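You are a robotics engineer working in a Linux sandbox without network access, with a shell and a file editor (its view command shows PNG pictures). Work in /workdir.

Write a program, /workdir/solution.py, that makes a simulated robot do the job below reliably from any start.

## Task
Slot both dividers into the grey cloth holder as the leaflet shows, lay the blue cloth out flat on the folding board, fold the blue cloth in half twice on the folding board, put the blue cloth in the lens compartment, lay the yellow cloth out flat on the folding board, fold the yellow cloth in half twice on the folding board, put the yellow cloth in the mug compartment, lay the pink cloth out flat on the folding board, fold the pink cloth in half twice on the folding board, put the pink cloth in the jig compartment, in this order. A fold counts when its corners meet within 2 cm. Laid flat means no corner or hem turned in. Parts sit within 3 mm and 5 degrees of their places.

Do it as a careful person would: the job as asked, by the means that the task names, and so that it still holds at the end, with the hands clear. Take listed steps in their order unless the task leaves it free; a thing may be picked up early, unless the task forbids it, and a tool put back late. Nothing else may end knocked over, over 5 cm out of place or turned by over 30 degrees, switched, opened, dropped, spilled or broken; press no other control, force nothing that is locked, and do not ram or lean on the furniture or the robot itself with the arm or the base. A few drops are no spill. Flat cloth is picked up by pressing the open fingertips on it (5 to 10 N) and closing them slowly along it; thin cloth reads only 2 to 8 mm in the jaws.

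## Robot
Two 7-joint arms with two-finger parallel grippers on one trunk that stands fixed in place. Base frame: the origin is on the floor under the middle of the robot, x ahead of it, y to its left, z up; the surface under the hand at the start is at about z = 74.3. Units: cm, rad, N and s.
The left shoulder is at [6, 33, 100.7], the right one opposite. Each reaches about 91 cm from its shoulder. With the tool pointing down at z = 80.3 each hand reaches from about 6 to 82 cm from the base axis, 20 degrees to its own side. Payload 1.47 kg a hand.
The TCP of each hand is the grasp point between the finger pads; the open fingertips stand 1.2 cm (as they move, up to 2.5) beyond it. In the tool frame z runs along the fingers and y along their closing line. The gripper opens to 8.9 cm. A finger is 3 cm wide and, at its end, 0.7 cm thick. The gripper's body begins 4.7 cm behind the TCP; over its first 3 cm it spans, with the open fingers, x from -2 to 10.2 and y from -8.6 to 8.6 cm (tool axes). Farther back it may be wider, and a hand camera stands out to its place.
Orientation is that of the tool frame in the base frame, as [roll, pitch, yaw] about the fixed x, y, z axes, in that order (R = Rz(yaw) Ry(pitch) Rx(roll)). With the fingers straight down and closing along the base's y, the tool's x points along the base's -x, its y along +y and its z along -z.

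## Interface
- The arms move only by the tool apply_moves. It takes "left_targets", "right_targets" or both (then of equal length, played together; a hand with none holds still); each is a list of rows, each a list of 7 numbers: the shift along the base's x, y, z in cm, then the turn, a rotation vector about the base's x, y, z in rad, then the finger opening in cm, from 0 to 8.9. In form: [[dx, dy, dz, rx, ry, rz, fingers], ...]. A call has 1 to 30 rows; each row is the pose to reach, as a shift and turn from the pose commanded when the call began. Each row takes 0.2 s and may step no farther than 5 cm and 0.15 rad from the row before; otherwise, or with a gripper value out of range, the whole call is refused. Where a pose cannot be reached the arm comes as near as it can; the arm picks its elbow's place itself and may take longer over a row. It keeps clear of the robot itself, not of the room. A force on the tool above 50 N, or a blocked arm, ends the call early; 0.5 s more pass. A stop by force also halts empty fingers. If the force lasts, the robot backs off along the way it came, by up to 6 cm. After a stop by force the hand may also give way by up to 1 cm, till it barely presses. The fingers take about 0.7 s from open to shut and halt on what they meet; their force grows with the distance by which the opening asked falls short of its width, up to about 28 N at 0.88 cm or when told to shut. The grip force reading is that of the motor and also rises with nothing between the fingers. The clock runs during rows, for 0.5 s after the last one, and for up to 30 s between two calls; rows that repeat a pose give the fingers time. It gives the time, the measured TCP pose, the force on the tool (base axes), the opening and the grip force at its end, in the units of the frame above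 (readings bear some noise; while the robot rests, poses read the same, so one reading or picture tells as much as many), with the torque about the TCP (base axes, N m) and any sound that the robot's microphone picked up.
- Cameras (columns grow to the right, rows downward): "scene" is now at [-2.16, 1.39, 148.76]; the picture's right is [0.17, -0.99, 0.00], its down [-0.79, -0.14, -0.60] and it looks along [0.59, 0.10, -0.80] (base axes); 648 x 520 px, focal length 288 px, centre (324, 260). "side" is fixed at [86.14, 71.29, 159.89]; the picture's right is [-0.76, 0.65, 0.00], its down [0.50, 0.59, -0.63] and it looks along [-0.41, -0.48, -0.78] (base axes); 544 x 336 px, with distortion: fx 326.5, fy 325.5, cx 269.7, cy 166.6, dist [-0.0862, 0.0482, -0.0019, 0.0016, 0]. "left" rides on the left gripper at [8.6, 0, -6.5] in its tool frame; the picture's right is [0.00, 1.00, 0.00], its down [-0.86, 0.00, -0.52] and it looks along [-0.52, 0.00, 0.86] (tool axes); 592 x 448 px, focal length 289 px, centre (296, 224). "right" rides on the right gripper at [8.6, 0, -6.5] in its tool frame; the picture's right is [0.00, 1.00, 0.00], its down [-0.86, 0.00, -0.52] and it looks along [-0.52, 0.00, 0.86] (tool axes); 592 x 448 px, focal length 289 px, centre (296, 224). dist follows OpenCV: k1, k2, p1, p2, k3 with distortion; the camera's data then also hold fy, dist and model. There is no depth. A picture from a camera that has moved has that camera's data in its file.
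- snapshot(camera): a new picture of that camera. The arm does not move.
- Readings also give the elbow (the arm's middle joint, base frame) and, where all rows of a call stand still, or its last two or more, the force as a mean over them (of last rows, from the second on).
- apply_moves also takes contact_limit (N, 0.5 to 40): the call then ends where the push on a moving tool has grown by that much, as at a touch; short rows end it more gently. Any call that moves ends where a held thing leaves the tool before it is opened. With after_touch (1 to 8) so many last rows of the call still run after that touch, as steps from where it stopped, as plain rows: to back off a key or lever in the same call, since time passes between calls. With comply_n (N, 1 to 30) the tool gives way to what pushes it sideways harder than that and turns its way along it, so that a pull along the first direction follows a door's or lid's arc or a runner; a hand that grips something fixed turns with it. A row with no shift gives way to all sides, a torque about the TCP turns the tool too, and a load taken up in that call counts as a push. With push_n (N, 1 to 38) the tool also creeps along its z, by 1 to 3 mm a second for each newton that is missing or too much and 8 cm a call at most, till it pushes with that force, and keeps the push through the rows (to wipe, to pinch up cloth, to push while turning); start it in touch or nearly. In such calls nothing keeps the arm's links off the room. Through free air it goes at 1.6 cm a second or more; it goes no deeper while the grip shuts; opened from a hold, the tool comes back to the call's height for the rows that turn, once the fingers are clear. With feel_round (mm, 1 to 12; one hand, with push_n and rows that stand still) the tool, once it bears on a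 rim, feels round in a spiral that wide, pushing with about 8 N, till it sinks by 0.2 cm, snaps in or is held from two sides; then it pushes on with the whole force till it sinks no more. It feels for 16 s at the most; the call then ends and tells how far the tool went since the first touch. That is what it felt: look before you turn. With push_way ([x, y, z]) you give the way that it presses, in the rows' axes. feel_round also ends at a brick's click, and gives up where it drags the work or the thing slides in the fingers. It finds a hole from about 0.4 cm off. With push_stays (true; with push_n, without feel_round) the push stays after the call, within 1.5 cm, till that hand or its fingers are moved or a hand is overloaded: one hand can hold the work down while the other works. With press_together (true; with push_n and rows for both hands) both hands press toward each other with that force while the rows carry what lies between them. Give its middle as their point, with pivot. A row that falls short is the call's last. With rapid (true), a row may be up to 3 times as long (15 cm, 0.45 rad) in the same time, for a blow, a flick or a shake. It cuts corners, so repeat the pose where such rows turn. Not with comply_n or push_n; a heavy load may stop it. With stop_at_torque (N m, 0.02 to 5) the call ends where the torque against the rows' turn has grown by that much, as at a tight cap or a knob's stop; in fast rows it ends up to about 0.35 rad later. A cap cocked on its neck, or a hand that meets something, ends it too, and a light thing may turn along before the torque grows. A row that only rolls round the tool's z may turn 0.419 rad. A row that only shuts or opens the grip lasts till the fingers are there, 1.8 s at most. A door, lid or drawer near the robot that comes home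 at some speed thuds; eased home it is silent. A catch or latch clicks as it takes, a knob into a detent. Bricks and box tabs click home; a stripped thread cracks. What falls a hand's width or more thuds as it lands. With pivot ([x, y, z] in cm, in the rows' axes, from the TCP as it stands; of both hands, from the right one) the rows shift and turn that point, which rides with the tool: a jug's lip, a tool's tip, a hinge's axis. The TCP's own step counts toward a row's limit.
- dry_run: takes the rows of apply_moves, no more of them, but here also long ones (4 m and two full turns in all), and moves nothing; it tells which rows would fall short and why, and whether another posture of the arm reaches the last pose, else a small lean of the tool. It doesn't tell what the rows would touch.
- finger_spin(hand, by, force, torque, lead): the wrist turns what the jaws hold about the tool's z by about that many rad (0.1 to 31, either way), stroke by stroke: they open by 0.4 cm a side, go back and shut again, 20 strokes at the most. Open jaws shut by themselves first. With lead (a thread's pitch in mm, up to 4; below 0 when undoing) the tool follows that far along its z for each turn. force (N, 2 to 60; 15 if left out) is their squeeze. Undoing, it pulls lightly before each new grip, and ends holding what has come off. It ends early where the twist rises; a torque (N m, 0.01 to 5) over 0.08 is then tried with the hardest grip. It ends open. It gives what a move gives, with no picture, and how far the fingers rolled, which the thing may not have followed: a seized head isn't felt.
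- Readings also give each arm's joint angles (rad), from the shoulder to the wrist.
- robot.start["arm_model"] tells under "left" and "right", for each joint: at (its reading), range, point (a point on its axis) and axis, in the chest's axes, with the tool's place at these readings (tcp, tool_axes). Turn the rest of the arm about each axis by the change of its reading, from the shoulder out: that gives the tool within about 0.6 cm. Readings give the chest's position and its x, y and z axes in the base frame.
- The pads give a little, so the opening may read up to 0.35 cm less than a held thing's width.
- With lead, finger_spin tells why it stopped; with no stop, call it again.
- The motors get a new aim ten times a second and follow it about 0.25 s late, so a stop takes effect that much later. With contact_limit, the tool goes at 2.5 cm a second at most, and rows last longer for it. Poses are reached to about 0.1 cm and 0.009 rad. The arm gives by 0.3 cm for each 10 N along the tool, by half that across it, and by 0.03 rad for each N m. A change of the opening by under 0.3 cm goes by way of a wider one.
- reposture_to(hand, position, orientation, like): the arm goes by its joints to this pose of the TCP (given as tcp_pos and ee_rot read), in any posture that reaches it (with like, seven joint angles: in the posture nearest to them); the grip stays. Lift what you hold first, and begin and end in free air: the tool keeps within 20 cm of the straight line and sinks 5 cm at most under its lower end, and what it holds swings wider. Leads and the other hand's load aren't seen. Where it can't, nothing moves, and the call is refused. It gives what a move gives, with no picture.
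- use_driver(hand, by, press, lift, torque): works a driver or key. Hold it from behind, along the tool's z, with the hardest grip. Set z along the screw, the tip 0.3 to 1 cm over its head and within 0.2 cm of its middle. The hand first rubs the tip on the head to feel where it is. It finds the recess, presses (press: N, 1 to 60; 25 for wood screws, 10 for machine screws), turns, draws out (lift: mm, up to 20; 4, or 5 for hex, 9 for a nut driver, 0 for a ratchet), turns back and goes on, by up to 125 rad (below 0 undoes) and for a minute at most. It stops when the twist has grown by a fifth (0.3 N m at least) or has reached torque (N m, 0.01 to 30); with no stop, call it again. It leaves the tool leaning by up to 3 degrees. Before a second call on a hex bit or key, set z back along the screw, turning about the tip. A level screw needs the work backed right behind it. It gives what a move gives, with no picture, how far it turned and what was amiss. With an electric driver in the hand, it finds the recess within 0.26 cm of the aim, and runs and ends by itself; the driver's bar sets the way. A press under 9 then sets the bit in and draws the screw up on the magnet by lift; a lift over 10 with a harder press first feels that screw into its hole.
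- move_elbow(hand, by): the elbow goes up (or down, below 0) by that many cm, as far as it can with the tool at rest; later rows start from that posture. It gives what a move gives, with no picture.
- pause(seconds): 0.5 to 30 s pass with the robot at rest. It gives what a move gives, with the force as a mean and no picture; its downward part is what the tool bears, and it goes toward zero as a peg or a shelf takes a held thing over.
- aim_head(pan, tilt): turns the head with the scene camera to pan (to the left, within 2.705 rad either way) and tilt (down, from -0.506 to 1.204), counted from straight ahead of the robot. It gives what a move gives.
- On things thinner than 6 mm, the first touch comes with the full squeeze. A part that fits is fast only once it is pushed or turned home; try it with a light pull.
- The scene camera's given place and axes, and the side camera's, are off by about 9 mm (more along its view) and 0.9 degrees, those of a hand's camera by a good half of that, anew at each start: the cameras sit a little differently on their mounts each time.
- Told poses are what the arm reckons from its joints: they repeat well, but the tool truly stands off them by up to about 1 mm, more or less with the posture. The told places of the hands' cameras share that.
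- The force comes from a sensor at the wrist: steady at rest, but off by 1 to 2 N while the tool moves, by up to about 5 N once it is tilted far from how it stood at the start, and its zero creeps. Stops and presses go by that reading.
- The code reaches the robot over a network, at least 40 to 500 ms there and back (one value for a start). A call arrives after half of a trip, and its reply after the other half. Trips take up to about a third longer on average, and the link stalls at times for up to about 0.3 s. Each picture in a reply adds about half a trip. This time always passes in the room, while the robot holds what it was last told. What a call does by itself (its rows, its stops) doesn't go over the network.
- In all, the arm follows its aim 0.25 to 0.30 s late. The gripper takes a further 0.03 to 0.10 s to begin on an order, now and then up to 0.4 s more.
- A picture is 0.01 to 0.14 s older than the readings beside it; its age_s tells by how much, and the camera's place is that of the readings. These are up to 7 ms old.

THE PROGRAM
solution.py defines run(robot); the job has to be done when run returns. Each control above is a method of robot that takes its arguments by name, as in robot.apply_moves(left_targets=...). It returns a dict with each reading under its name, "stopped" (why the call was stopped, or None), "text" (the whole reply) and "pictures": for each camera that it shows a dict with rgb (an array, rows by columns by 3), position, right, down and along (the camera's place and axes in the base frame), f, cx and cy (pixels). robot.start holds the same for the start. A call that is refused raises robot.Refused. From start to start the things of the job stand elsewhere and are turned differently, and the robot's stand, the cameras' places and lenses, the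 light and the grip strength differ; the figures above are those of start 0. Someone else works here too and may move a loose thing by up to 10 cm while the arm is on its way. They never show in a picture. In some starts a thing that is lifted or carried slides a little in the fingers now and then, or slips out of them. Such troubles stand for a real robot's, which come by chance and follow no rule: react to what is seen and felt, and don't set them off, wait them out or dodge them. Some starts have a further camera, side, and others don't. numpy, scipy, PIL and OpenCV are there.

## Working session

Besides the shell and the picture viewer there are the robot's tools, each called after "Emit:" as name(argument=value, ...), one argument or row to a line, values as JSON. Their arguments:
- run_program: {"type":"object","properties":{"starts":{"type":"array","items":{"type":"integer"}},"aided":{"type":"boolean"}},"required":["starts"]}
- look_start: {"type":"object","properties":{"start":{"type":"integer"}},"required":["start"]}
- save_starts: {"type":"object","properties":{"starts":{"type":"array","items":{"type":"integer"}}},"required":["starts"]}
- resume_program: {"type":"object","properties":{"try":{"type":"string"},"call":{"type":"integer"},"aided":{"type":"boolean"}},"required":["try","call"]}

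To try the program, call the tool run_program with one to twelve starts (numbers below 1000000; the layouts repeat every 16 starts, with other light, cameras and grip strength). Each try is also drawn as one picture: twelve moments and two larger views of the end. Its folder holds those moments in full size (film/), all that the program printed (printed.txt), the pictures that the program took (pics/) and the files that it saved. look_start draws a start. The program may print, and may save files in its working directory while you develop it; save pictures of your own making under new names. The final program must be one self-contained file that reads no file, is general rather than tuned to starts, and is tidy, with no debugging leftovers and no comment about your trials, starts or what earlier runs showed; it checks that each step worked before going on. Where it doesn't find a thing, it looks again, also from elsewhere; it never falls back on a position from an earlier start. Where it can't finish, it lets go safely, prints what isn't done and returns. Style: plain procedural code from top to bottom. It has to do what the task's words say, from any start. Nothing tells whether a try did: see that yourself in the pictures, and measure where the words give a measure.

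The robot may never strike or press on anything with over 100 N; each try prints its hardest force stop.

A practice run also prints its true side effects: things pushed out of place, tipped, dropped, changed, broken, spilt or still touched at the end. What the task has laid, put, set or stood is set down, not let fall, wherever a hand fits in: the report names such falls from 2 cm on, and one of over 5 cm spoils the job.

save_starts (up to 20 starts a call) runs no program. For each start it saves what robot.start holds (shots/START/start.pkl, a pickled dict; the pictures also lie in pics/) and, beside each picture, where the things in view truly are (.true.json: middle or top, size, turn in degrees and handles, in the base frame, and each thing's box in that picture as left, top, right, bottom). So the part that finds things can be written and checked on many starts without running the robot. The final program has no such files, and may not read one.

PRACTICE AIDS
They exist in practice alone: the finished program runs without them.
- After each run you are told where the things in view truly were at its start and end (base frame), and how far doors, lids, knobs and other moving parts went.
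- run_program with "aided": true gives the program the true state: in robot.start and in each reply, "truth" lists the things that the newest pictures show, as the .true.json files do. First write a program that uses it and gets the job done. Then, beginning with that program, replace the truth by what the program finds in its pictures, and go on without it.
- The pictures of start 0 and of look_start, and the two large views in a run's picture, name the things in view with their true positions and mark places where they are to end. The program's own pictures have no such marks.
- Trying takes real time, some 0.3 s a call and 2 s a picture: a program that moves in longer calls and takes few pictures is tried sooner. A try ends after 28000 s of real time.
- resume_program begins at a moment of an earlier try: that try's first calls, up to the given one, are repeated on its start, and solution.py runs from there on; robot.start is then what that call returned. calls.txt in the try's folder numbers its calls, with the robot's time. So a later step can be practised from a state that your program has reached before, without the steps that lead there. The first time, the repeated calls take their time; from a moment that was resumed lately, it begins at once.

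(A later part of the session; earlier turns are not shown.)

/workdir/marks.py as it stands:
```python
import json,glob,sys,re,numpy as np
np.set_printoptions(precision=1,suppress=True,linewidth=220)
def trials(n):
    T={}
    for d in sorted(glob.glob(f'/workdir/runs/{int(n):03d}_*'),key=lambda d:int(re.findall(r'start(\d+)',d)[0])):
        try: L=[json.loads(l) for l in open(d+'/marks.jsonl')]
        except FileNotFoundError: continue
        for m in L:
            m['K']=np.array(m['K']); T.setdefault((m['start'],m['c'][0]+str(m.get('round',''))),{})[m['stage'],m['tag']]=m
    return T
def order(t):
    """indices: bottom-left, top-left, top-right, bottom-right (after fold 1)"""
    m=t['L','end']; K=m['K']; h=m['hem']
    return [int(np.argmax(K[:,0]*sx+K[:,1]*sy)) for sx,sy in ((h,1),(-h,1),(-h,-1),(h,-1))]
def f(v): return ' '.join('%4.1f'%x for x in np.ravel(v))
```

Emit:
run_program(
  starts=[130,141,128,129,132,133,135,137,142,143,131,136],
  aided=true,
)

```text
start 130: the program ran to its end; ended at 1119 s after 555 calls; force stops 0; side effects: none; picture: runs/048_start130/film.png
truly, at the start (base frame, cm): green divider middle [59.0, -21.5, 76.6], turned -90.0 degrees; orange divider middle [63.0, -21.5, 76.6], turned -90.0 degrees; blue cloth middle [33.3, 11.3, 75.5], its own corners [[40.1, 2.5, 77.0], [45.5, 19.4, 74.2], [25.6, 20.7, 74.1], [27.1, 0.8, 74.3]], 44% lying open; folding board top [40.0, -21.5, 74.3], turned 90.0 degrees; lens compartment top [33.9, -49.9, 74.4], turned 90.0 degrees; yellow cloth middle [44.8, 8.5, 75.5], its own corners [[39.1, -0.5, 74.1], [48.6, -0.4, 74.1], [50.0, 15.8, 74.1], [39.6, 14.1, 74.1]], 31% lying open; mug compartment top [33.9, -67.1, 74.4], turned 90.0 degrees; pink cloth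 middle [63.1, 11.5, 74.2], its own corners [[75.2, -3.1, 74.1], [77.8, 22.6, 74.2], [51.7, 25.6, 74.1], [49.7, 0.0, 76.1]], 100% lying open; jig compartment top [51.1, -49.9, 74.4], turned 90.0 degrees; leaflet middle [75.1, -25.8, 87.3], turned -92.0 degrees
truly, at the end (base frame, cm): green divider middle [42.5, -58.5, 76.6], turned -90.0 degrees; orange divider middle [42.5, -58.5, 76.6], turned 180.0 degrees; blue cloth middle [34.5, -51.2, 75.5], its own corners [[27.7, -46.9, 75.1], [29.5, -45.7, 74.7], [28.5, -45.7, 74.8], [29.3, -46.3, 74.8]], 25% lying open; folding board top [40.0, -21.5, 74.3], turned 90.0 degrees; lens compartment top [33.9, -49.9, 74.4], turned 90.0 degrees; yellow cloth middle [50.1, -69.1, 75.4], its own corners [[55.6, -74.1, 74.5], [56.1, -72.3, 74.8], [58.7, -72.0, 74.6], [54.2, -74.2, 74.7]], 26% lying open; mug compartment top [33.9, -67.1, 74.4], turned 90.0 degrees; pink cloth middle [51.1, -49.7, 75.1], its own corners [[45.9, -42.8, 75.7], [45.4, -43.0, 74.8], [45.8, -45.3, 74.5], [45.9, -45.5, 74.6]], 26% lying open; jig compartment top [51.1, -49.9, 74.4], turned 90.0 degrees

start 141: the program ran to its end; ended at 311 s after 227 calls; force stops 0; side effects: none; picture: runs/048_start141/film.png
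truly, at the start (base frame, cm): green divider middle [59.0, -31.5, 76.6], turned -90.0 degrees; orange divider middle [63.0, -31.5, 76.6], turned -90.0 degrees; blue cloth middle [34.0, 3.1, 75.6], its own corners [[41.7, -4.7, 76.8], [45.8, 12.1, 74.1], [25.0, 10.7, 75.1], [26.9, -10.1, 74.3]], 52% lying open; folding board top [40.0, -31.5, 74.3], turned 90.0 degrees; lens compartment top [33.9, -59.9, 74.4], turned 90.0 degrees; yellow cloth middle [44.8, -1.5, 75.5], its own corners [[39.0, -10.5, 74.1], [48.7, -10.4, 74.1], [50.0, 5.8, 74.1], [39.6, 4.1, 74.1]], 31% lying open; mug compartment top [33.9, -77.1, 74.4], turned 90.0 degrees; pink cloth middle [60.9, 2.3, 75.3], its own corners [[67.2, -5.5, 75.4], [72.4, 10.6, 74.1], [51.2, 9.8, 74.4], [50.9, -7.6, 74.1]], 48% lying open; jig compartment top [51.1, -59.9, 74.4], turned 90.0 degrees; leaflet middle [79.0, -22.8, 87.3], turned -83.0 degrees
truly, at the end (base frame, cm): green divider middle [42.4, -68.6, 76.6], turned -90.0 degrees; orange divider middle [47.5, -68.6, 74.6], turned -90.0 degrees; blue cloth middle [34.0, 3.1, 75.6], its own corners [[41.7, -4.7, 76.8], [45.8, 12.1, 74.1], [25.0, 10.7, 75.1], [26.9, -10.1, 74.3]], 52% lying open; folding board top [40.0, -31.5, 74.3], turned 90.0 degrees; lens compartment top [33.9, -59.9, 74.4], turned 90.0 degrees; yellow cloth middle [44.8, -1.5, 75.5], its own corners [[39.0, -10.5, 74.1], [48.7, -10.4, 74.1], [50.0, 5.8, 74.1], [39.6, 4.1, 74.1]], 31% lying open; mug compartment top [33.9, -77.1, 74.4], turned 90.0 degrees; pink cloth middle [60.9, 2.3, 75.3], its own corners [[67.2, -5.5, 75.4], [72.4, 10.6, 74.1], [51.2, 9.8, 74.4], [50.9, -7.6, 74.1]], 48% lying open; jig compartment top [51.1, -59.9, 74.4], turned 90.0 degrees
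Stopped, as it would not go into its slots. Not done: slot the orange divider; lay out, fold and stow the blue cloth; lay out, fold and stow the yellow cloth; lay out, fold and stow the pink cloth

start 128: the program ran to its end; ended at 1400 s after 622 calls; force stops 0; side effects: none; picture: runs/048_start128/film.png
truly, at the start (base frame, cm): green divider middle [69.0, 13.5, 76.6], turned -90.0 degrees; orange divider middle [73.0, 13.5, 76.6], turned -90.0 degrees; blue cloth middle [42.8, 45.5, 75.4], its own corners [[48.0, 37.5, 75.8], [54.5, 53.0, 74.2], [35.3, 55.5, 74.1], [33.3, 38.0, 74.4]], 47% lying open; folding board top [50.0, 13.5, 74.3], turned 90.0 degrees; lens compartment top [43.9, -14.9, 74.4], turned 90.0 degrees; yellow cloth middle [54.8, 43.5, 75.5], its own corners [[49.5, 34.4, 74.1], [58.7, 34.6, 74.1], [60.0, 50.8, 74.1], [49.6, 49.1, 74.1]], 31% lying open; mug compartment top [43.9, -32.1, 74.4], turned 90.0 degrees; pink cloth middle [71.2, 47.3, 75.2], its own corners [[81.6, 38.4, 74.7], [78.9, 58.6, 74.1], [64.5, 56.0, 74.1], [61.1, 38.2, 74.1]], 51% lying open; jig compartment top [61.1, -14.9, 74.4], turned 90.0 degrees
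truly, at the end (base frame, cm): green divider middle [52.5, -23.5, 76.6], turned -90.0 degrees; orange divider middle [52.5, -23.4, 76.6], turned 180.0 degrees; blue cloth middle [62.4, -32.5, 76.0], its own corners [[64.3, -32.7, 74.5], [62.2, -33.4, 74.9], [54.3, -33.7, 75.3], [54.7, -34.3, 75.5]], 22% lying open; folding board top [50.0, 13.5, 74.3], turned 90.0 degrees; lens compartment top [43.9, -14.9, 74.4], turned 90.0 degrees; yellow cloth middle [60.5, -31.2, 78.6], its own corners [[58.1, -33.3, 75.0], [55.8, -32.6, 75.7], [64.9, -35.3, 77.6], [64.5, -30.6, 78.5]], 25% lying open; mug compartment top [43.9, -32.1, 74.4], turned 90.0 degrees; pink cloth middle [61.5, -15.0, 75.1], its own corners [[55.0, -20.7, 74.9], [56.2, -21.2, 74.9], [56.2, -20.4, 74.5], [55.5, -20.4, 75.7]], 26% lying open; jig compartment top [61.1, -14.9, 74.4], turned 90.0 degrees

start 129: the program ran to its end; ended at 268 s after 154 calls; force stops 0; side effects: none; picture: runs/048_start129/film.png
truly, at the start (base frame, cm): green divider middle [69.0, -1.5, 76.6], turned -90.0 degrees; orange divider middle [77.2, 0.7, 76.2], turned -89.0 degrees; blue cloth middle [42.3, 26.6, 75.4], its own corners [[49.4, 18.3, 74.1], [53.6, 33.0, 77.0], [33.2, 36.2, 74.1], [31.7, 15.2, 74.2]], 53% lying open; folding board top [50.0, -1.5, 74.3], turned 90.0 degrees; lens compartment top [43.9, -29.9, 74.4], turned 90.0 degrees; yellow cloth middle [54.8, 28.6, 75.5], its own corners [[49.1, 19.6, 74.1], [58.7, 19.6, 74.1], [60.0, 35.8, 74.1], [49.7, 34.2, 74.1]], 31% lying open; mug compartment top [43.9, -47.1, 74.4], turned 90.0 degrees; pink cloth middle [73.4, 33.4, 74.1], its own corners [[85.0, 18.2, 74.1], [88.5, 44.0, 74.2], [62.5, 47.7, 74.1], [59.8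, 22.5, 76.7]], 100% lying open; jig compartment top [61.1, -29.9, 74.4], turned 90.0 degrees
truly, at the end (base frame, cm): green divider middle [52.6, -38.6, 76.6], turned -90.0 degrees; orange divider middle [46.2, -38.5, 74.6], turned -103.0 degrees; blue cloth middle [42.3, 26.6, 75.4], its own corners [[49.4, 18.3, 74.1], [53.6, 33.0, 77.0], [33.2, 36.2, 74.1], [31.7, 15.2, 74.2]], 53% lying open; folding board top [50.0, -1.5, 74.3], turned 90.0 degrees; lens compartment top [43.9, -29.9, 74.4], turned 90.0 degrees; yellow cloth middle [54.8, 28.6, 75.5], its own corners [[49.1, 19.6, 74.1], [58.7, 19.6, 74.1], [60.0, 35.8, 74.1], [49.7, 34.2, 74.1]], 31% lying open; mug compartment top [43.9, -47.1, 74.4], turned 90.0 degrees; pink cloth middle [73.4, 33.4, 74.1], its own corners [[85.0, 18.2, 74.1], [88.5, 44.0, 74.2], [62.5, 47.7, 74.1], [59.8, 22.5, 76.7]], 100% lying open; jig compartment top [61.1, -29.9, 74.4], turned 90.0 degrees
Stopped, as it would not go into its slots. Not done: slot the orange divider; lay out, fold and stow the blue cloth; lay out, fold and stow the yellow cloth; lay out, fold and stow the pink cloth

start 132: the program ran to its end; ended at 1399 s after 664 calls; force stops 0; side effects: none; picture: runs/048_start132/film.png
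truly, at the start (base frame, cm): green divider middle [64.0, -6.5, 76.6], turned -90.0 degrees; orange divider middle [67.9, -6.8, 76.6], turned -90.0 degrees; blue cloth middle [35.3, 20.9, 75.2], its own corners [[38.3, 11.7, 74.1], [44.9, 29.6, 76.2], [28.0, 30.6, 74.1], [25.9, 11.8, 74.3]], 50% lying open; folding board top [45.0, -6.5, 74.3], turned 90.0 degrees; lens compartment top [38.9, -34.9, 74.4], turned 90.0 degrees; yellow cloth middle [49.8, 23.5, 75.5], its own corners [[44.6, 14.4, 74.1], [53.7, 14.6, 74.1], [55.0, 30.8, 74.1], [44.6, 29.2, 74.1]], 31% lying open; mug compartment top [38.9, -52.1, 74.4], turned 90.0 degrees; pink cloth middle [69.0, 25.9, 74.1], its own corners [[83.0, 12.9, 74.1], [82.2, 38.8, 74.2], [55.9, 38.3, 74.1], [56.7, 12.6, 74.2]], 100% lying open; jig compartment top [56.1, -34.9, 74.4], turned 90.0 degrees; leaflet middle [82.6, -12.2, 87.3], turned -94.0 degrees
truly, at the end (base frame, cm): green divider middle [47.5, -43.5, 76.6], turned -90.0 degrees; orange divider middle [47.6, -43.5, 76.6], turned 180.0 degrees; blue cloth middle [39.4, -35.2, 75.0], its own corners [[33.3, -28.8, 74.5], [32.8, -30.3, 74.7], [33.4, -30.3, 74.5], [33.5, -29.2, 75.2]], 27% lying open; folding board top [45.0, -6.5, 74.3], turned 90.0 degrees; lens compartment top [38.9, -34.9, 74.4], turned 90.0 degrees; yellow cloth middle [39.7, -53.1, 74.9], its own corners [[33.2, -46.6, 75.2], [32.9, -47.7, 74.8], [33.9, -47.1, 74.7], [34.0, -47.1, 74.5]], 27% lying open; mug compartment top [38.9, -52.1, 74.4], turned 90.0 degrees; pink cloth middle [57.2, -35.1, 74.8], its own corners [[51.2, -41.3, 74.7], [51.5, -41.3, 74.5], [50.4, -40.0, 75.5], [50.3, -40.6, 74.9]], 28% lying open; jig compartment top [56.1, -34.9, 74.4], turned 90.0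 degrees

start 133: the program ran to its end; ended at 1570 s after 669 calls; force stops 0; side effects: none; picture: runs/048_start133/film.png
truly, at the start (base frame, cm): green divider middle [64.0, 3.5, 76.6], turned -90.0 degrees; orange divider middle [68.0, 3.5, 76.6], turned -90.0 degrees; blue cloth middle [35.7, 30.4, 75.4], its own corners [[42.7, 25.4, 74.1], [43.9, 39.6, 76.7], [27.9, 39.2, 74.1], [29.2, 20.8, 74.1]], 44% lying open; folding board top [45.0, 3.5, 74.3], turned 90.0 degrees; lens compartment top [38.9, -24.9, 74.4], turned 90.0 degrees; yellow cloth middle [49.8, 33.5, 75.5], its own corners [[44.1, 24.6, 74.1], [53.7, 24.6, 74.1], [55.0, 40.8, 74.1], [44.6, 39.2, 74.1]], 31% lying open; mug compartment top [38.9, -42.1, 74.4], turned 90.0 degrees; pink cloth middle [65.0, 32.4, 75.5], its own corners [[60.4, 24.3, 74.1], [67.0, 21.6, 74.2], [68.9, 42.8, 74.3], [59.6, 39.9, 74.1]], 32% lying open; jig compartment top [56.1, -24.9, 74.4], turned 90.0 degrees; leaflet middle [82.9, -2.6, 87.3], turned -90.0 degrees
truly, at the end (base frame, cm): green divider middle [47.5, -33.5, 76.6], turned -90.0 degrees; orange divider middle [47.5, -33.5, 76.6], turned -180.0 degrees; blue cloth middle [39.2, -25.8, 74.9], its own corners [[33.3, -18.9, 74.9], [33.0, -20.1, 74.9], [32.8, -20.0, 74.7], [34.4, -19.3, 75.3]], 29% lying open; folding board top [45.0, 3.5, 74.3], turned 90.0 degrees; lens compartment top [38.9, -24.9, 74.4], turned 90.0 degrees; yellow cloth middle [57.2, -42.5, 77.4], its own corners [[61.6, -38.0, 75.2], [55.4, -41.6, 74.5], [51.8, -41.7, 74.7], [63.8, -46.8, 74.5]], 22% lying open; mug compartment top [38.9, -42.1, 74.4], turned 90.0 degrees; pink cloth middle [44.1, 3.8, 74.5], its own corners [[57.2,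 17.1, 74.4], [31.8, 16.0, 74.4], [31.7, -8.8, 74.8], [57.1, -8.4, 74.4]], 100% lying open; jig compartment top [56.1, -24.9, 74.4], turned 90.0 degrees

start 135: the program ran to its end; ended at 1562 s after 673 calls; force stops 0; side effects: none; picture: runs/048_start135/film.png
truly, at the start (base frame, cm): green divider middle [64.0, -1.5, 76.6], turned -90.0 degrees; orange divider middle [68.0, -1.5, 76.6], turned -90.0 degrees; blue cloth middle [37.6, 30.0, 75.6], its own corners [[44.1, 23.2, 76.3], [49.0, 38.5, 75.2], [30.2, 40.3, 75.3], [29.0, 19.4, 74.8]], 44% lying open; folding board top [45.0, -1.5, 74.3], turned 90.0 degrees; lens compartment top [38.9, -29.9, 74.4], turned 90.0 degrees; yellow cloth middle [49.8, 28.5, 75.5], its own corners [[44.1, 19.5, 74.1], [53.7, 19.6, 74.1], [55.0, 35.8, 74.1], [44.6, 34.2, 74.1]], 31% lying open; mug compartment top [38.9, -47.1, 74.4], turned 90.0 degrees; pink cloth middle [67.1, 31.9, 75.2], its own corners [[75.2, 23.7, 74.6], [74.8, 41.8, 74.1], [57.6, 40.5, 74.1], [57.9, 22.5, 74.1]], 47% lying open; jig compartment top [56.1, -29.9, 74.4], turned 90.0 degrees; leaflet middle [81.4, 4.8, 87.3], turned -89.0 degrees
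truly, at the end (base frame, cm): green divider middle [47.5, -38.5, 76.6], turned -90.0 degrees; orange divider middle [47.5, -38.5, 76.6], turned -180.0 degrees; blue cloth middle [39.5, -31.1, 74.9], its own corners [[32.7, -25.4, 75.6], [32.9, -25.4, 74.9], [32.9, -25.4, 74.7], [34.0, -25.1, 74.5]], 27% lying open; folding board top [45.0, -1.5, 74.3], turned 90.0 degrees; lens compartment top [38.9, -29.9, 74.4], turned 90.0 degrees; yellow cloth middle [56.8, -45.5, 76.8], its own corners [[57.1, -43.5, 76.1], [50.0, -43.9, 74.9], [48.9, -44.1, 74.5], [64.4, -45.1, 78.5]], 21% lying open; mug compartment top [38.9, -47.1, 74.4], turned 90.0 degrees; pink cloth middle [57.3, -29.1, 74.9], its own corners [[50.2, -35.2, 75.1], [51.5, -35.7, 74.8], [51.4, -34.8, 74.9], [51.2, -34.5, 74.8]], 28% lying open; jig compartment top [56.1, -29.9, 74.4], turned 90.0 degrees

start 137: the program ran to its end; ended at 1196 s after 592 calls; force stops 0; side effects: none; picture: runs/048_start137/film.png
truly, at the start (base frame, cm): green divider middle [64.0, 3.5, 76.6], turned -90.0 degrees; orange divider middle [68.0, 3.5, 76.6], turned -90.0 degrees; blue cloth middle [37.0, 34.0, 75.4], its own corners [[42.7, 26.3, 76.0], [48.2, 42.3, 74.6], [28.1, 43.3, 74.1], [29.0, 24.6, 74.4]], 47% lying open; folding board top [45.0, 3.5, 74.3], turned 90.0 degrees; lens compartment top [38.9, -24.9, 74.4], turned 90.0 degrees; yellow cloth middle [49.8, 33.5, 75.5], its own corners [[44.1, 24.5, 74.1], [53.7, 24.6, 74.1], [55.0, 40.8, 74.1], [44.6, 39.2, 74.1]], 31% lying open; mug compartment top [38.9, -42.1, 74.4], turned 90.0 degrees; pink cloth middle [64.9, 33.7, 75.3], its own corners [[73.5, 23.5, 74.1], [72.8, 44.4, 74.1], [57.1, 43.0, 74.1], [55.4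, 26.9, 74.1]], 49% lying open; jig compartment top [56.1, -24.9, 74.4], turned 90.0 degrees
truly, at the end (base frame, cm): green divider middle [47.5, -33.5, 76.6], turned -90.0 degrees; orange divider middle [47.5, -33.5, 76.6], turned -180.0 degrees; blue cloth middle [38.9, -25.8, 75.0], its own corners [[32.3, -19.7, 74.5], [34.0, -20.1, 74.7], [33.5, -18.9, 74.5], [34.2, -19.4, 75.0]], 27% lying open; folding board top [45.0, 3.5, 74.3], turned 90.0 degrees; lens compartment top [38.9, -24.9, 74.4], turned 90.0 degrees; yellow cloth middle [38.7, -42.5, 74.9], its own corners [[33.3, -36.2, 75.6], [32.7, -36.6, 74.8], [32.6, -36.4, 74.7], [32.9, -36.3, 74.5]], 27% lying open; mug compartment top [38.9, -42.1, 74.4], turned 90.0 degrees; pink cloth middle [57.7, -24.5, 74.9], its own corners [[51.1, -30.3, 75.3], [51.6, -30.8, 74.8], [51.6, -30.1, 74.8], [51.6, -30.2, 74.5]], 27% lying open; jig compartment top [56.1, -24.9, 74.4], turned 90.0 degrees

start 142: the program ran to its end; ended at 1471 s after 696 calls; force stops 0; side effects: none; picture: runs/048_start142/film.png
truly, at the start (base frame, cm): green divider middle [69.0, 8.5, 76.6], turned -90.0 degrees; orange divider middle [73.0, 8.5, 76.6], turned -90.0 degrees; blue cloth middle [44.8, 41.0, 75.8], its own corners [[53.0, 32.8, 74.2], [53.5, 50.0, 76.5], [38.2, 51.1, 74.1], [38.3, 29.9, 74.1]], 46% lying open; folding board top [50.0, 8.5, 74.3], turned 90.0 degrees; lens compartment top [43.9, -19.9, 74.4], turned 90.0 degrees; yellow cloth middle [54.8, 38.5, 75.5], its own corners [[49.7, 29.2, 74.1], [58.7, 29.6, 74.1], [60.0, 45.8, 74.1], [49.6, 44.2, 74.1]], 31% lying open; mug compartment top [43.9, -37.1, 74.4], turned 90.0 degrees; pink cloth middle [73.5, 41.4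, 74.1], its own corners [[89.7, 31.4, 74.1], [83.7, 56.6, 74.2], [58.4, 50.8, 75.1], [63.9, 26.1, 74.2]], 100% lying open; jig compartment top [61.1, -19.9, 74.4], turned 90.0 degrees
truly, at the end (base frame, cm): green divider middle [52.5, -28.5, 76.6], turned -90.0 degrees; orange divider middle [52.5, -28.4, 76.6], turned 180.0 degrees; blue cloth middle [60.7, -37.5, 77.2], its own corners [[57.0, -38.1, 75.1], [57.3, -42.4, 74.5], [68.1, -33.9, 74.6], [66.3, -34.1, 74.7]], 22% lying open; folding board top [50.0, 8.5, 74.3], turned 90.0 degrees; lens compartment top [43.9, -19.9, 74.4], turned 90.0 degrees; yellow cloth middle [43.3, -37.2, 74.9], its own corners [[37.2, -31.3, 75.1], [37.2, -31.4, 74.9], [37.2, -31.2, 74.7], [38.0, -30.7, 74.5]], 27% lying open; mug compartment top [43.9, -37.1, 74.4], turned 90.0 degrees; pink cloth middle [62.2, -19.4, 74.8], its own corners [[56.1, -25.9, 74.7], [56.5, -25.6, 74.5], [56.5, -25.6, 75.3], [56.5, -26.2, 74.9]], 27% lying open; jig compartment top [61.1, -19.9, 74.4], turned 90.0 degrees

start 143: the program ran to its end; ended at 179 s after 108 calls; force stops 0; side effects: none; picture: runs/048_start143/film.png
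truly, at the start (base frame, cm): green divider middle [74.0, 2.9, 76.6], turned -90.0 degrees; orange divider middle [78.0, 3.5, 76.6], turned -90.0 degrees; blue cloth middle [50.0, 34.2, 76.0], its own corners [[56.5, 25.9, 74.1], [60.2, 42.3, 75.9], [43.0, 44.4, 76.2], [41.4, 22.9, 74.1]], 49% lying open; folding board top [55.0, 3.5, 74.3], turned 90.0 degrees; lens compartment top [48.9, -24.9, 74.4], turned 90.0 degrees; yellow cloth middle [59.8, 33.5, 75.5], its own corners [[54.3, 24.5, 74.1], [63.7, 24.6, 74.1], [65.0, 40.8, 74.1], [54.6, 39.2, 74.1]], 31% lying open; mug compartment top [48.9, -42.1, 74.4], turned 90.0 degrees; pink cloth middle [75.5, 34.7, 75.2], its own corners [[86.0, 25.6, 74.7], [84.2, 45.5, 74.1], [66.3, 43.2, 74.1], [67.4, 24.5, 74.1]], 51% lying open; jig compartment top [66.1, -24.9, 74.4], turned 90.0 degrees
truly, at the end (base frame, cm): green divider middle [71.4, 2.7, 75.3], turned -75.0 degrees; orange divider middle [78.0, 3.5, 76.6], turned -90.0 degrees; blue cloth middle [50.0, 34.2, 76.0], its own corners [[56.5, 25.9, 74.1], [60.2, 42.3, 75.9], [43.0, 44.4, 76.2], [41.4, 22.9, 74.1]], 49% lying open; folding board top [55.0, 3.5, 74.3], turned 90.0 degrees; lens compartment top [48.9, -24.9, 74.4], turned 90.0 degrees; yellow cloth middle [59.8, 33.5, 75.5], its own corners [[54.3, 24.5, 74.1], [63.7, 24.6, 74.1], [65.0, 40.8, 74.1], [54.6, 39.2, 74.1]], 31% lying open; mug compartment top [48.9, -42.1, 74.4], turned 90.0 degrees; pink cloth middle [75.5, 34.7, 75.2], its own corners [[86.0, 25.6, 74.7], [84.2, 45.5, 74.1], [66.3, 43.2, 74.1], [67.4, 24.5, 74.1]], 51% lying open; jig compartment top [66.1, -24.9, 74.4], turned 90.0 degrees; leaflet middle [93.3, 3.6, 87.3], turned -81.0 degrees
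Stopped, as it would not go into its slots. Not done: slot the green divider; slot the orange divider; lay out, fold and stow the blue cloth; lay out, fold and stow the yellow cloth; lay out, fold and stow the pink cloth

start 131: the program ran to its end; ended at 1481 s after 694 calls; force stops 0; side effects: none; picture: runs/048_start131/film.png
truly, at the start (base frame, cm): green divider middle [69.0, 13.5, 76.6], turned -90.0 degrees; orange divider middle [73.0, 13.5, 76.6], turned -90.0 degrees; blue cloth middle [42.8, 45.9, 75.4], its own corners [[47.6, 38.8, 76.7], [53.7, 54.9, 75.2], [37.6, 56.3, 75.1], [37.9, 34.4, 74.3]], 50% lying open; folding board top [50.0, 13.5, 74.3], turned 90.0 degrees; lens compartment top [43.9, -14.9, 74.4], turned 90.0 degrees; yellow cloth middle [54.8, 43.5, 75.5], its own corners [[49.6, 34.4, 74.1], [58.7, 34.6, 74.1], [60.0, 50.8, 74.1], [49.6, 49.2, 74.1]], 31% lying open; mug compartment top [43.9, -32.1, 74.4], turned 90.0 degrees; pink cloth middle [70.2, 43.6, 75.2], its own corners [[80.6, 34.5, 74.7], [76.8, 54.3, 74.1], [62.3, 52.9, 74.1], [60.2, 34.4, 74.1]], 51% lying open; jig compartment top [61.1, -14.9, 74.4], turned 90.0 degrees
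truly, at the end (base frame, cm): green divider middle [52.5, -23.5, 76.6], turned -90.0 degrees; orange divider middle [52.6, -23.4, 76.6], turned -180.0 degrees; blue cloth middle [44.8, -15.3, 74.9], its own corners [[37.3, -11.1, 74.5], [40.5, -8.7, 74.7], [39.1, -8.2, 74.5], [39.4, -9.2, 74.7]], 30% lying open; folding board top [50.0, 13.5, 74.3], turned 90.0 degrees; lens compartment top [43.9, -14.9, 74.4], turned 90.0 degrees; yellow cloth middle [61.7, -32.7, 76.8], its own corners [[64.6, -35.4, 74.5], [57.3, -27.4, 74.5], [52.8, -32.4, 74.5], [65.0, -37.1, 74.5]], 25% lying open; mug compartment top [43.9, -32.1, 74.4], turned 90.0 degrees; pink cloth middle [62.2, -14.9, 74.9], its own corners [[55.0, -19.7, 75.5], [55.8, -20.9, 74.9], [55.8, -20.4, 74.9], [55.4, -20.1, 74.5]], 27% lying open; jig compartment top [61.1, -14.9, 74.4], turned 90.0 degrees

start 136: the program ran to its end; ended at 1417 s after 591 calls; force stops 0; side effects: none; picture: runs/048_start136/film.png
truly, at the start (base frame, cm): green divider middle [64.0, 3.5, 76.6], turned -90.0 degrees; orange divider middle [68.0, 3.5, 76.6], turned -90.0 degrees; blue cloth middle [39.4, 35.0, 75.8], its own corners [[47.2, 27.0, 74.3], [49.6, 44.0, 75.1], [32.3, 44.8, 76.7], [32.8, 24.1, 74.2]], 47% lying open; folding board top [45.0, 3.5, 74.3], turned 90.0 degrees; lens compartment top [38.9, -24.9, 74.4], turned 90.0 degrees; yellow cloth middle [49.8, 33.5, 75.5], its own corners [[44.5, 24.4, 74.1], [53.7, 24.6, 74.1], [55.0, 40.8, 74.1], [44.6, 39.2, 74.1]], 31% lying open; mug compartment top [38.9, -42.1, 74.4], turned 90.0 degrees; pink cloth middle [65.4, 33.7, 75.3], its own corners [[74.3, 23.6, 74.1], [73.8, 44.3, 74.1], [57.9, 42.8, 74.1], [55.8, 25.4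, 74.1]], 50% lying open; jig compartment top [56.1, -24.9, 74.4], turned 90.0 degrees; leaflet middle [81.6, -9.5, 87.3], turned -92.0 degrees
truly, at the end (base frame, cm): green divider middle [47.5, -33.6, 76.6], turned -90.0 degrees; orange divider middle [47.5, -33.5, 76.6], turned -180.0 degrees; blue cloth middle [39.1, -25.4, 74.9], its own corners [[33.7, -19.0, 75.3], [33.4, -19.4, 74.9], [33.0, -19.2, 74.7], [33.2, -19.2, 74.5]], 28% lying open; folding board top [45.0, 3.5, 74.3], turned 90.0 degrees; lens compartment top [38.9, -24.9, 74.4], turned 90.0 degrees; yellow cloth middle [38.6, -42.3, 74.9], its own corners [[32.7, -36.1, 75.3], [32.6, -36.4, 75.0], [32.6, -36.2, 74.7], [33.4, -35.3, 74.5]], 28% lying open; mug compartment top [38.9, -42.1, 74.4], turned 90.0 degrees; pink cloth middle [57.2, -24.2, 74.9], its own corners [[50.4, -30.2, 75.7], [51.3, -30.7, 75.2], [51.4, -29.8, 75.1], [50.6, -29.7, 75.0]], 27% lying open; jig compartment top [56.1, -24.9, 74.4], turned 90.0 degrees
```

```bash
cd /workdir; python3 st.py 48 v shake lift crease pin d2; grep -h @FAIL runs/048*/log.txt
```

```text
128b0 f47s63s57s51s57s59 @634 0 0.55 1 1 3.1
128y0 f32s64t64s65t91s92s96t98 @1091 1 0.55 1 0 2.5
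128p0 f53    1.00 F1 -0.1  0.7 | 0.9  1.3 z0.4 F2 -0.2  0.3 z1.6 D 1.2 S 1.3 (1.4) @1398 0 0.25 0 1 3.1
130b0 f44s76 1.00 F1 -0.4 -1.1 |-0.7 -0.8 z0.7 F2 -1.5  0.7 z0.5 D 2.2 S 2.2 (2.2) @481 0 0.25 0 0 2.5
130y0 f32s70t99 0.98 F1 -0.2 -1.4 |-0.8 -1.2 z1.5 F2  0.2  1.3 z0.6 D 5.3 @751 1 0.25 0 1 3.1
130p0 f99t89s88 1.00 F1  0.5  0.2 | 0.2  0.5 z0.3 F2  0.0  0.0 z1.2 D 0.7 S 2.7 (2.9) @1117 0 0.55 0 1 3.1
131b0 f50t94s96s99t99 0.99 F1 -0.1 -1.3 |-1.3 -1.2 z0.6 F2 -0.8  0.1 z0.4 D 3.4 S 4.0 (4.0) @662 0 0.55 1 1 2.5
131y0 f33f41s60t77s77t74s79s98 @1087 1 0.55 1 1 3.1
131p0 f54t91s91 1.00 F1  0.3  0.1 |-0.2  0.5 z0.4 F2 -0.2 -0.9 z0.9 D 0.9 S 1.4 (1.6) @1479 0 0.25 0 0 2.5
132b0 f50s95 1.00 F1 -0.6  0.3 | 1.0  1.0 z0.3 F2 -0.4  0.3 z1.3 D 1.3 S 1.6 (1.6) @515 0 0.25 1 1 3.1
132y0 f31f34s74 0.99 F1  0.1 -0.1 |-0.6  0.6 z0.5 F2  0.7 -0.2 z0.7 D 1.2 S 1.3 (1.3) @888 1 0.25 1 0 2.5
132p0 f99t90s89 1.00 abort  0.6 13.0  6.5 -12.8 @1113 0 0.55 1 1 2.5
132p1        1.00 F1  0.9 -0.4 | 0.3  0.1 z0.4 F2 -0.9 -1.1 z0.8 D 1.5 S 1.7 (2.0) @1397 0 0.55 1 1 2.5
133b0 f44s78 1.00 F1 -0.5 -0.1 | 0.8  0.2 z0.3 F2 -1.6 -0.2 z1.2 D 1.6 S 1.7 (1.8) @631 1 0.55 1 1 3.1
133y0 f30s53t51t64s64s50t54t56 @1040 0 0.25 0 0 2.5
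133p0 f33t75s82t57s59t77s75 0.98 abort  5.3  9.8  6.5 -12.2 @1561 1 0.25 0 1 3.1
135b0 f44t92s91 1.00 F1  0.0  0.9 | 0.7  1.4 z0.3 F2  1.1  0.5 z1.2 D 1.2 S 1.3 (1.7) @570 0 0.55 0 1 3.1
135y0 f33s56s72t69s71s97t99 @983 1 0.55 0 1 2.5
135p0 f49t93t86t89p87t99s99 1.00 F1 -0.2  0.5 |-0.3  0.7 z0.5 F2  1.1 -0.2 z0.9 D 1.3 @1555 0 0.25 1 1 2.5
136b0 f47t96 0.98 F1  0.2  0.4 | 0.2  0.7 z0.3 F2 -0.4 -0.1 z1.1 D 0.8 S 0.7 (1.0) @589 1 0.25 0 1 3.1
136y0 f31s64s84 0.99 F1  0.3  0.3 |-0.1  1.0 z0.3 F2  0.3 -0.3 z0.5 D 0.4 S 1.4 (1.4) @1026 0 0.55 0 1 3.1
136p0 f50t88s91 0.99 F1 -0.7 -0.3 |-0.1  0.7 z0.9 F2  0.6  0.2 z1.3 D 1.1 S 1.2 (1.2) @1414 1 0.55 0 1 2.5
137b0 f47s84 1.00 F1 -0.2 -0.4 | 0.5  0.1 z0.3 F2 -0.6  0.0 z0.7 D 1.7 S 1.9 (2.0) @510 1 0.25 1 1 3.1
137y0 f32s64 0.99 F1 -0.1  0.2 | 0.4  0.8 z0.8 F2 -0.3  0.2 z1.2 D 0.9 S 0.7 (1.2) @834 0 0.55 1 1 3.1
137p0 f52t89s88 1.00 F1  0.2 -0.3 |-0.3  0.3 z0.5 F2  0.2 -0.4 z0.9 D 0.8 S 0.7 (0.9) @1193 1 0.55 1 0 2.5
142b0 f46t78s79s98t95s94 1.00 abort  8.0  9.2  3.6 -14.2 @616 0 0.25 0 1 3.1
142y0 f33t56s55 0.98 F1  0.0  0.8 | 0.4  1.3 z0.3 F2  0.7  0.3 z0.6 D 0.8 S 1.1 (1.2) @1016 1 0.25 0 1 2.5
142p0 f99t92s93 1.00 abort  1.0 12.4  6.4 -13.4 @1229 0 0.55 0 0 2.5
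142p1        1.00 F1  1.3 -0.1 | 0.4  0.4 z0.2 F2 -0.2 -0.8 z0.9 D 1.3 S 0.6 (0.8) @1469 0 0.55 0 0 2.5
@FAIL blue time
@FAIL yellow time
@FAIL it would not go into its slots
@FAIL yellow time
@FAIL yellow time
@FAIL pink time
@FAIL yellow time
@FAIL pink time
@FAIL it would not go into its slots
@FAIL blue time
@FAIL it would not go into its slots
```

```bash
cd /workdir; for s in 141 129 143; do echo == $s; grep -n -E "fetch_divider|insert_divider|let_divider|stand_on" runs/048_start$s/log.txt | cut -c1-200 | tail -n $([ $s = 143 ] && echo 9 || echo 8); done
```

```text
== 141
51:  #51 [let_divider_go>rise] t=98.8 | r [42.45, -72.26, 80.0, 1.57, -0.01, -0.01] F=[0.3, 0.0, 0.3] o=2.41 g=0.1
66:  #66 [slot_divider>fetch_divider] t=125.6 | r [62.95, -34.95, 80.21, 1.57, 0.0, -0.0] F=[-0.3, -0.5, 0.0] o=2.41 g=0.1
67:  #67 [slot_divider>fetch_divider] t=127.8 | r [62.96, -34.97, 76.32, 1.57, 0.01, -0.0] F=[0.1, 0.1, 0.2] o=2.41 g=0.0
68:  #68 [fetch_divider>set_fingers] t=129.5 | r [62.99, -35.0, 76.32, 1.57, -0.0, -0.0] F=[-0.1, -0.1, 0.1] o=0.4 g=25.4
69:  #69 [slot_divider>fetch_divider] t=130.9 | r [62.92, -35.02, 78.77, 1.57, -0.0, -0.0] F=[-0.1, -0.2, -1.3] o=0.4 g=25.5
70:  #70 [slot_divider>fetch_divider] t=135.1 | r [41.92, -71.91, 82.86, 1.41, 0.0, 0.0] F=[0.0, -0.3, 0.1] o=0.0 g=22.5 !! stopped in row 18 (right hand): the held thing left the tool; the commanded 
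71:  #71 [let_divider_go>set_fingers] t=136.7 | r [41.94, -71.94, 82.86, 1.41, 0.0, -0.0] F=[0.0, -0.3, -0.4] o=2.41 g=0.1
72:  #72 [let_divider_go>rise] t=138.0 | r [41.93, -71.9, 86.85, 1.42, 0.0, -0.0] F=[0.0, -0.1, 0.0] o=2.41 g=0.1
== 129
85:  #85 [slot_divider>fetch_divider] t=180.3 | r [77.33, -2.82, 80.81, 1.63, 0.1, 0.5] F=[-0.2, 0.4, -0.1] o=2.36 g=0.0
86:  #86 [slot_divider>fetch_divider] t=182.6 | r [77.22, -2.85, 76.71, 1.63, 0.09, 0.5] F=[-0.4, 0.3, -0.3] o=2.36 g=0.0
87:  #87 [fetch_divider>set_fingers] t=185.4 | r [77.27, -2.78, 76.75, 1.63, 0.1, 0.5] F=[-0.2, -0.1, 1.4] o=0.4 g=25.6
88:  #88 [slot_divider>fetch_divider] t=186.9 | r [77.17, -2.76, 79.13, 1.63, 0.1, 0.5] F=[-0.4, 0.3, -0.6] o=0.4 g=25.8
89:  #89 [slot_divider>fetch_divider] t=191.0 | r [52.74, -41.99, 83.3, 1.63, -0.03, 0.5] F=[-0.1, 0.1, -0.9] o=0.4 g=26.2
90:  #90 [slot_divider>fetch_divider] t=193.9 | r [49.72, -40.16, 83.33, 0.62, 0.4, 0.29] F=[-0.1, 2.2, 0.4] o=0.0 g=20.8 !! stopped in row 11 (right hand): the held thing left the tool; the commanded
91:  #91 [let_divider_go>set_fingers] t=195.9 | r [49.76, -40.43, 83.28, 0.62, 0.4, 0.29] F=[-0.2, 0.4, -0.1] o=2.4 g=0.0
92:  #92 [let_divider_go>rise] t=197.2 | r [49.78, -40.44, 87.3, 0.61, 0.4, 0.29] F=[-0.3, 0.3, -0.1] o=2.4 g=0.0
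== 143
39:  #39 [slot_divider>fetch_divider] t=85.1 | r [73.81, -0.69, 80.5, 1.59, 0.02, 0.4] F=[-0.4, 0.0, -0.9] o=2.44 g=0.1
40:  #40 [slot_divider>fetch_divider] t=87.5 | r [73.92, -0.68, 76.63, 1.58, 0.02, 0.4] F=[-0.4, 0.0, -0.2] o=2.44 g=0.0
41:  #41 [fetch_divider>set_fingers] t=89.5 | r [73.89, -0.67, 76.59, 1.58, 0.02, 0.4] F=[-0.5, 0.5, -0.4] o=0.4 g=20.3
42:  #42 [slot_divider>fetch_divider] t=92.0 | r [73.93, -0.66, 79.12, 1.58, 0.03, 0.4] F=[-0.1, 0.4, 2.7] o=0.4 g=20.9
43:  #43 [slot_divider>fetch_divider] t=94.0 | r [70.17, -10.44, 82.79, 1.57, 0.03, 0.39] F=[0.5, 1.3, 0.6] o=0.0 g=18.9 !! stopped in row 7 (right hand): the held thing left the tool; the commanded p
44:  #44 [let_divider_go>set_fingers] t=96.8 | r [70.3, -10.42, 82.81, 1.57, 0.03, 0.4] F=[-1.1, 0.6, 0.0] o=2.4 g=0.1
45:  #45 [let_divider_go>rise] t=98.2 | r [70.24, -10.43, 86.82, 1.57, 0.03, 0.4] F=[-0.9, 0.4, 0.3] o=2.4 g=0.1
```

View /workdir/runs/048_start129/film.png

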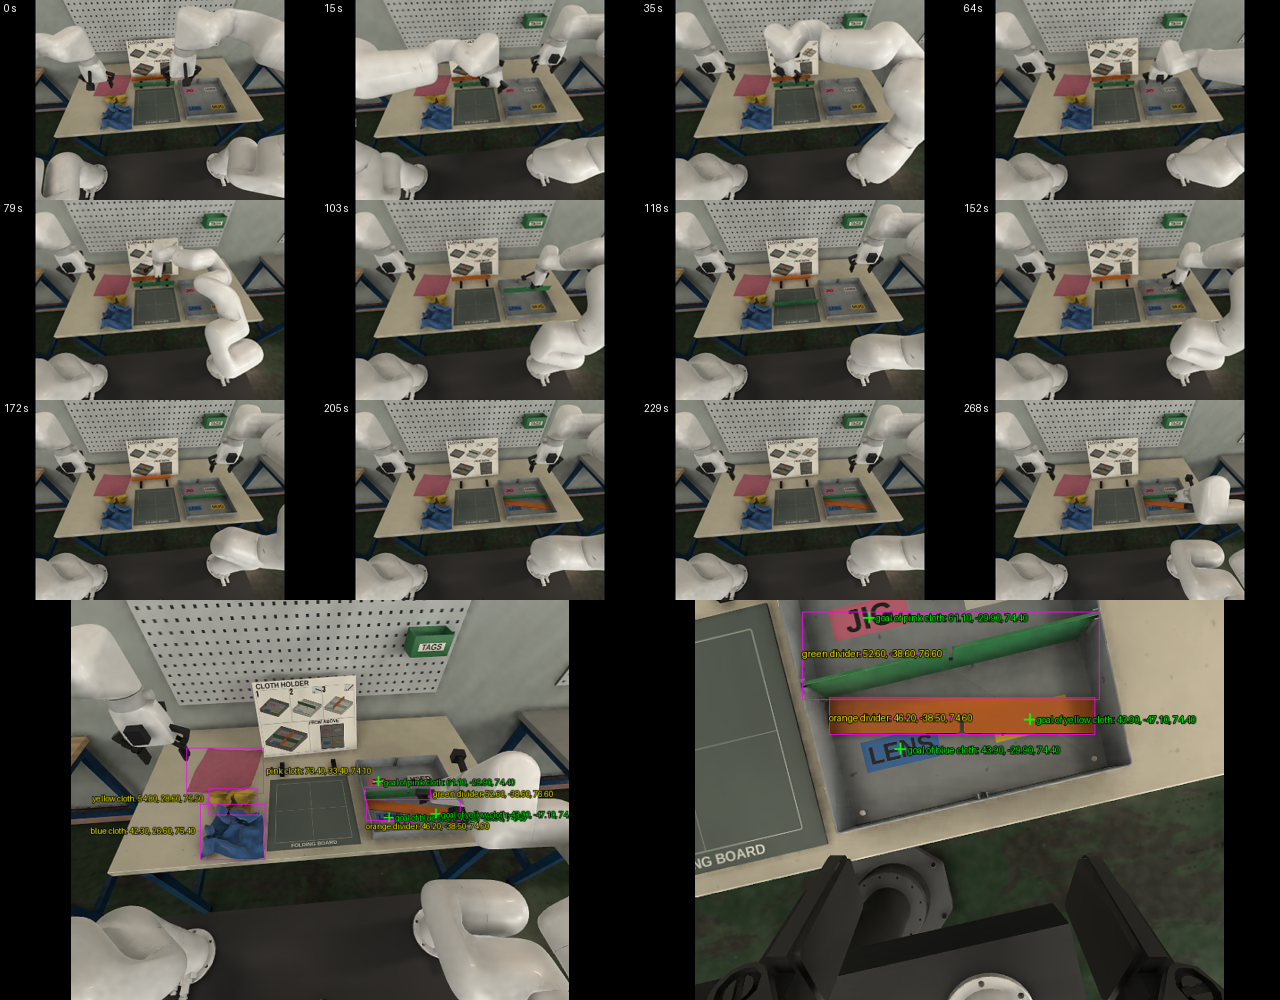

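```bash
cd /workdir
cat looks.py; python3 looks.py 48 128b,128y,131y,133y,135y 8 195 8
```

```text
from shape import *
import json
# looks.py run rounds cols px [max] : the look before each action / at each end
ims=[]; n=int(sys.argv[3]); k=float(sys.argv[4]); mx=int(sys.argv[5]) if len(sys.argv)>5 else 99
for a in sys.argv[2].split(','):
    s,c,r=re.match(r'(\d+)(\D)(\d*)',a).groups(); c={'b':'blue','y':'yellow','p':'pink'}[c]
    d=f'/workdir/runs/{int(sys.argv[1]):03d}_start{s}'
    M=[m for m in map(json.loads,open(d+'/marks.jsonl')) if m['c']==c and (not r or str(m['round']) in r) and re.match('fetch|pull$|turn|spread|unfold|end|comb|over',m['tag'])][:mx]
    ims+=[draw(load(f"{d}/p{m['pic']:03d}.pkl"),c,k,18,text=f"{s}{c[0]}{m['round']} {m['pic']} {m['stage']} {m['tag']}") for m in M]
mont(ims,'/workdir/view/a.png',n,1); print(len(ims))bash: 13565 Killed                     python3 looks.py 48 128b,128y,131y,133y,135y 8 195 8
```

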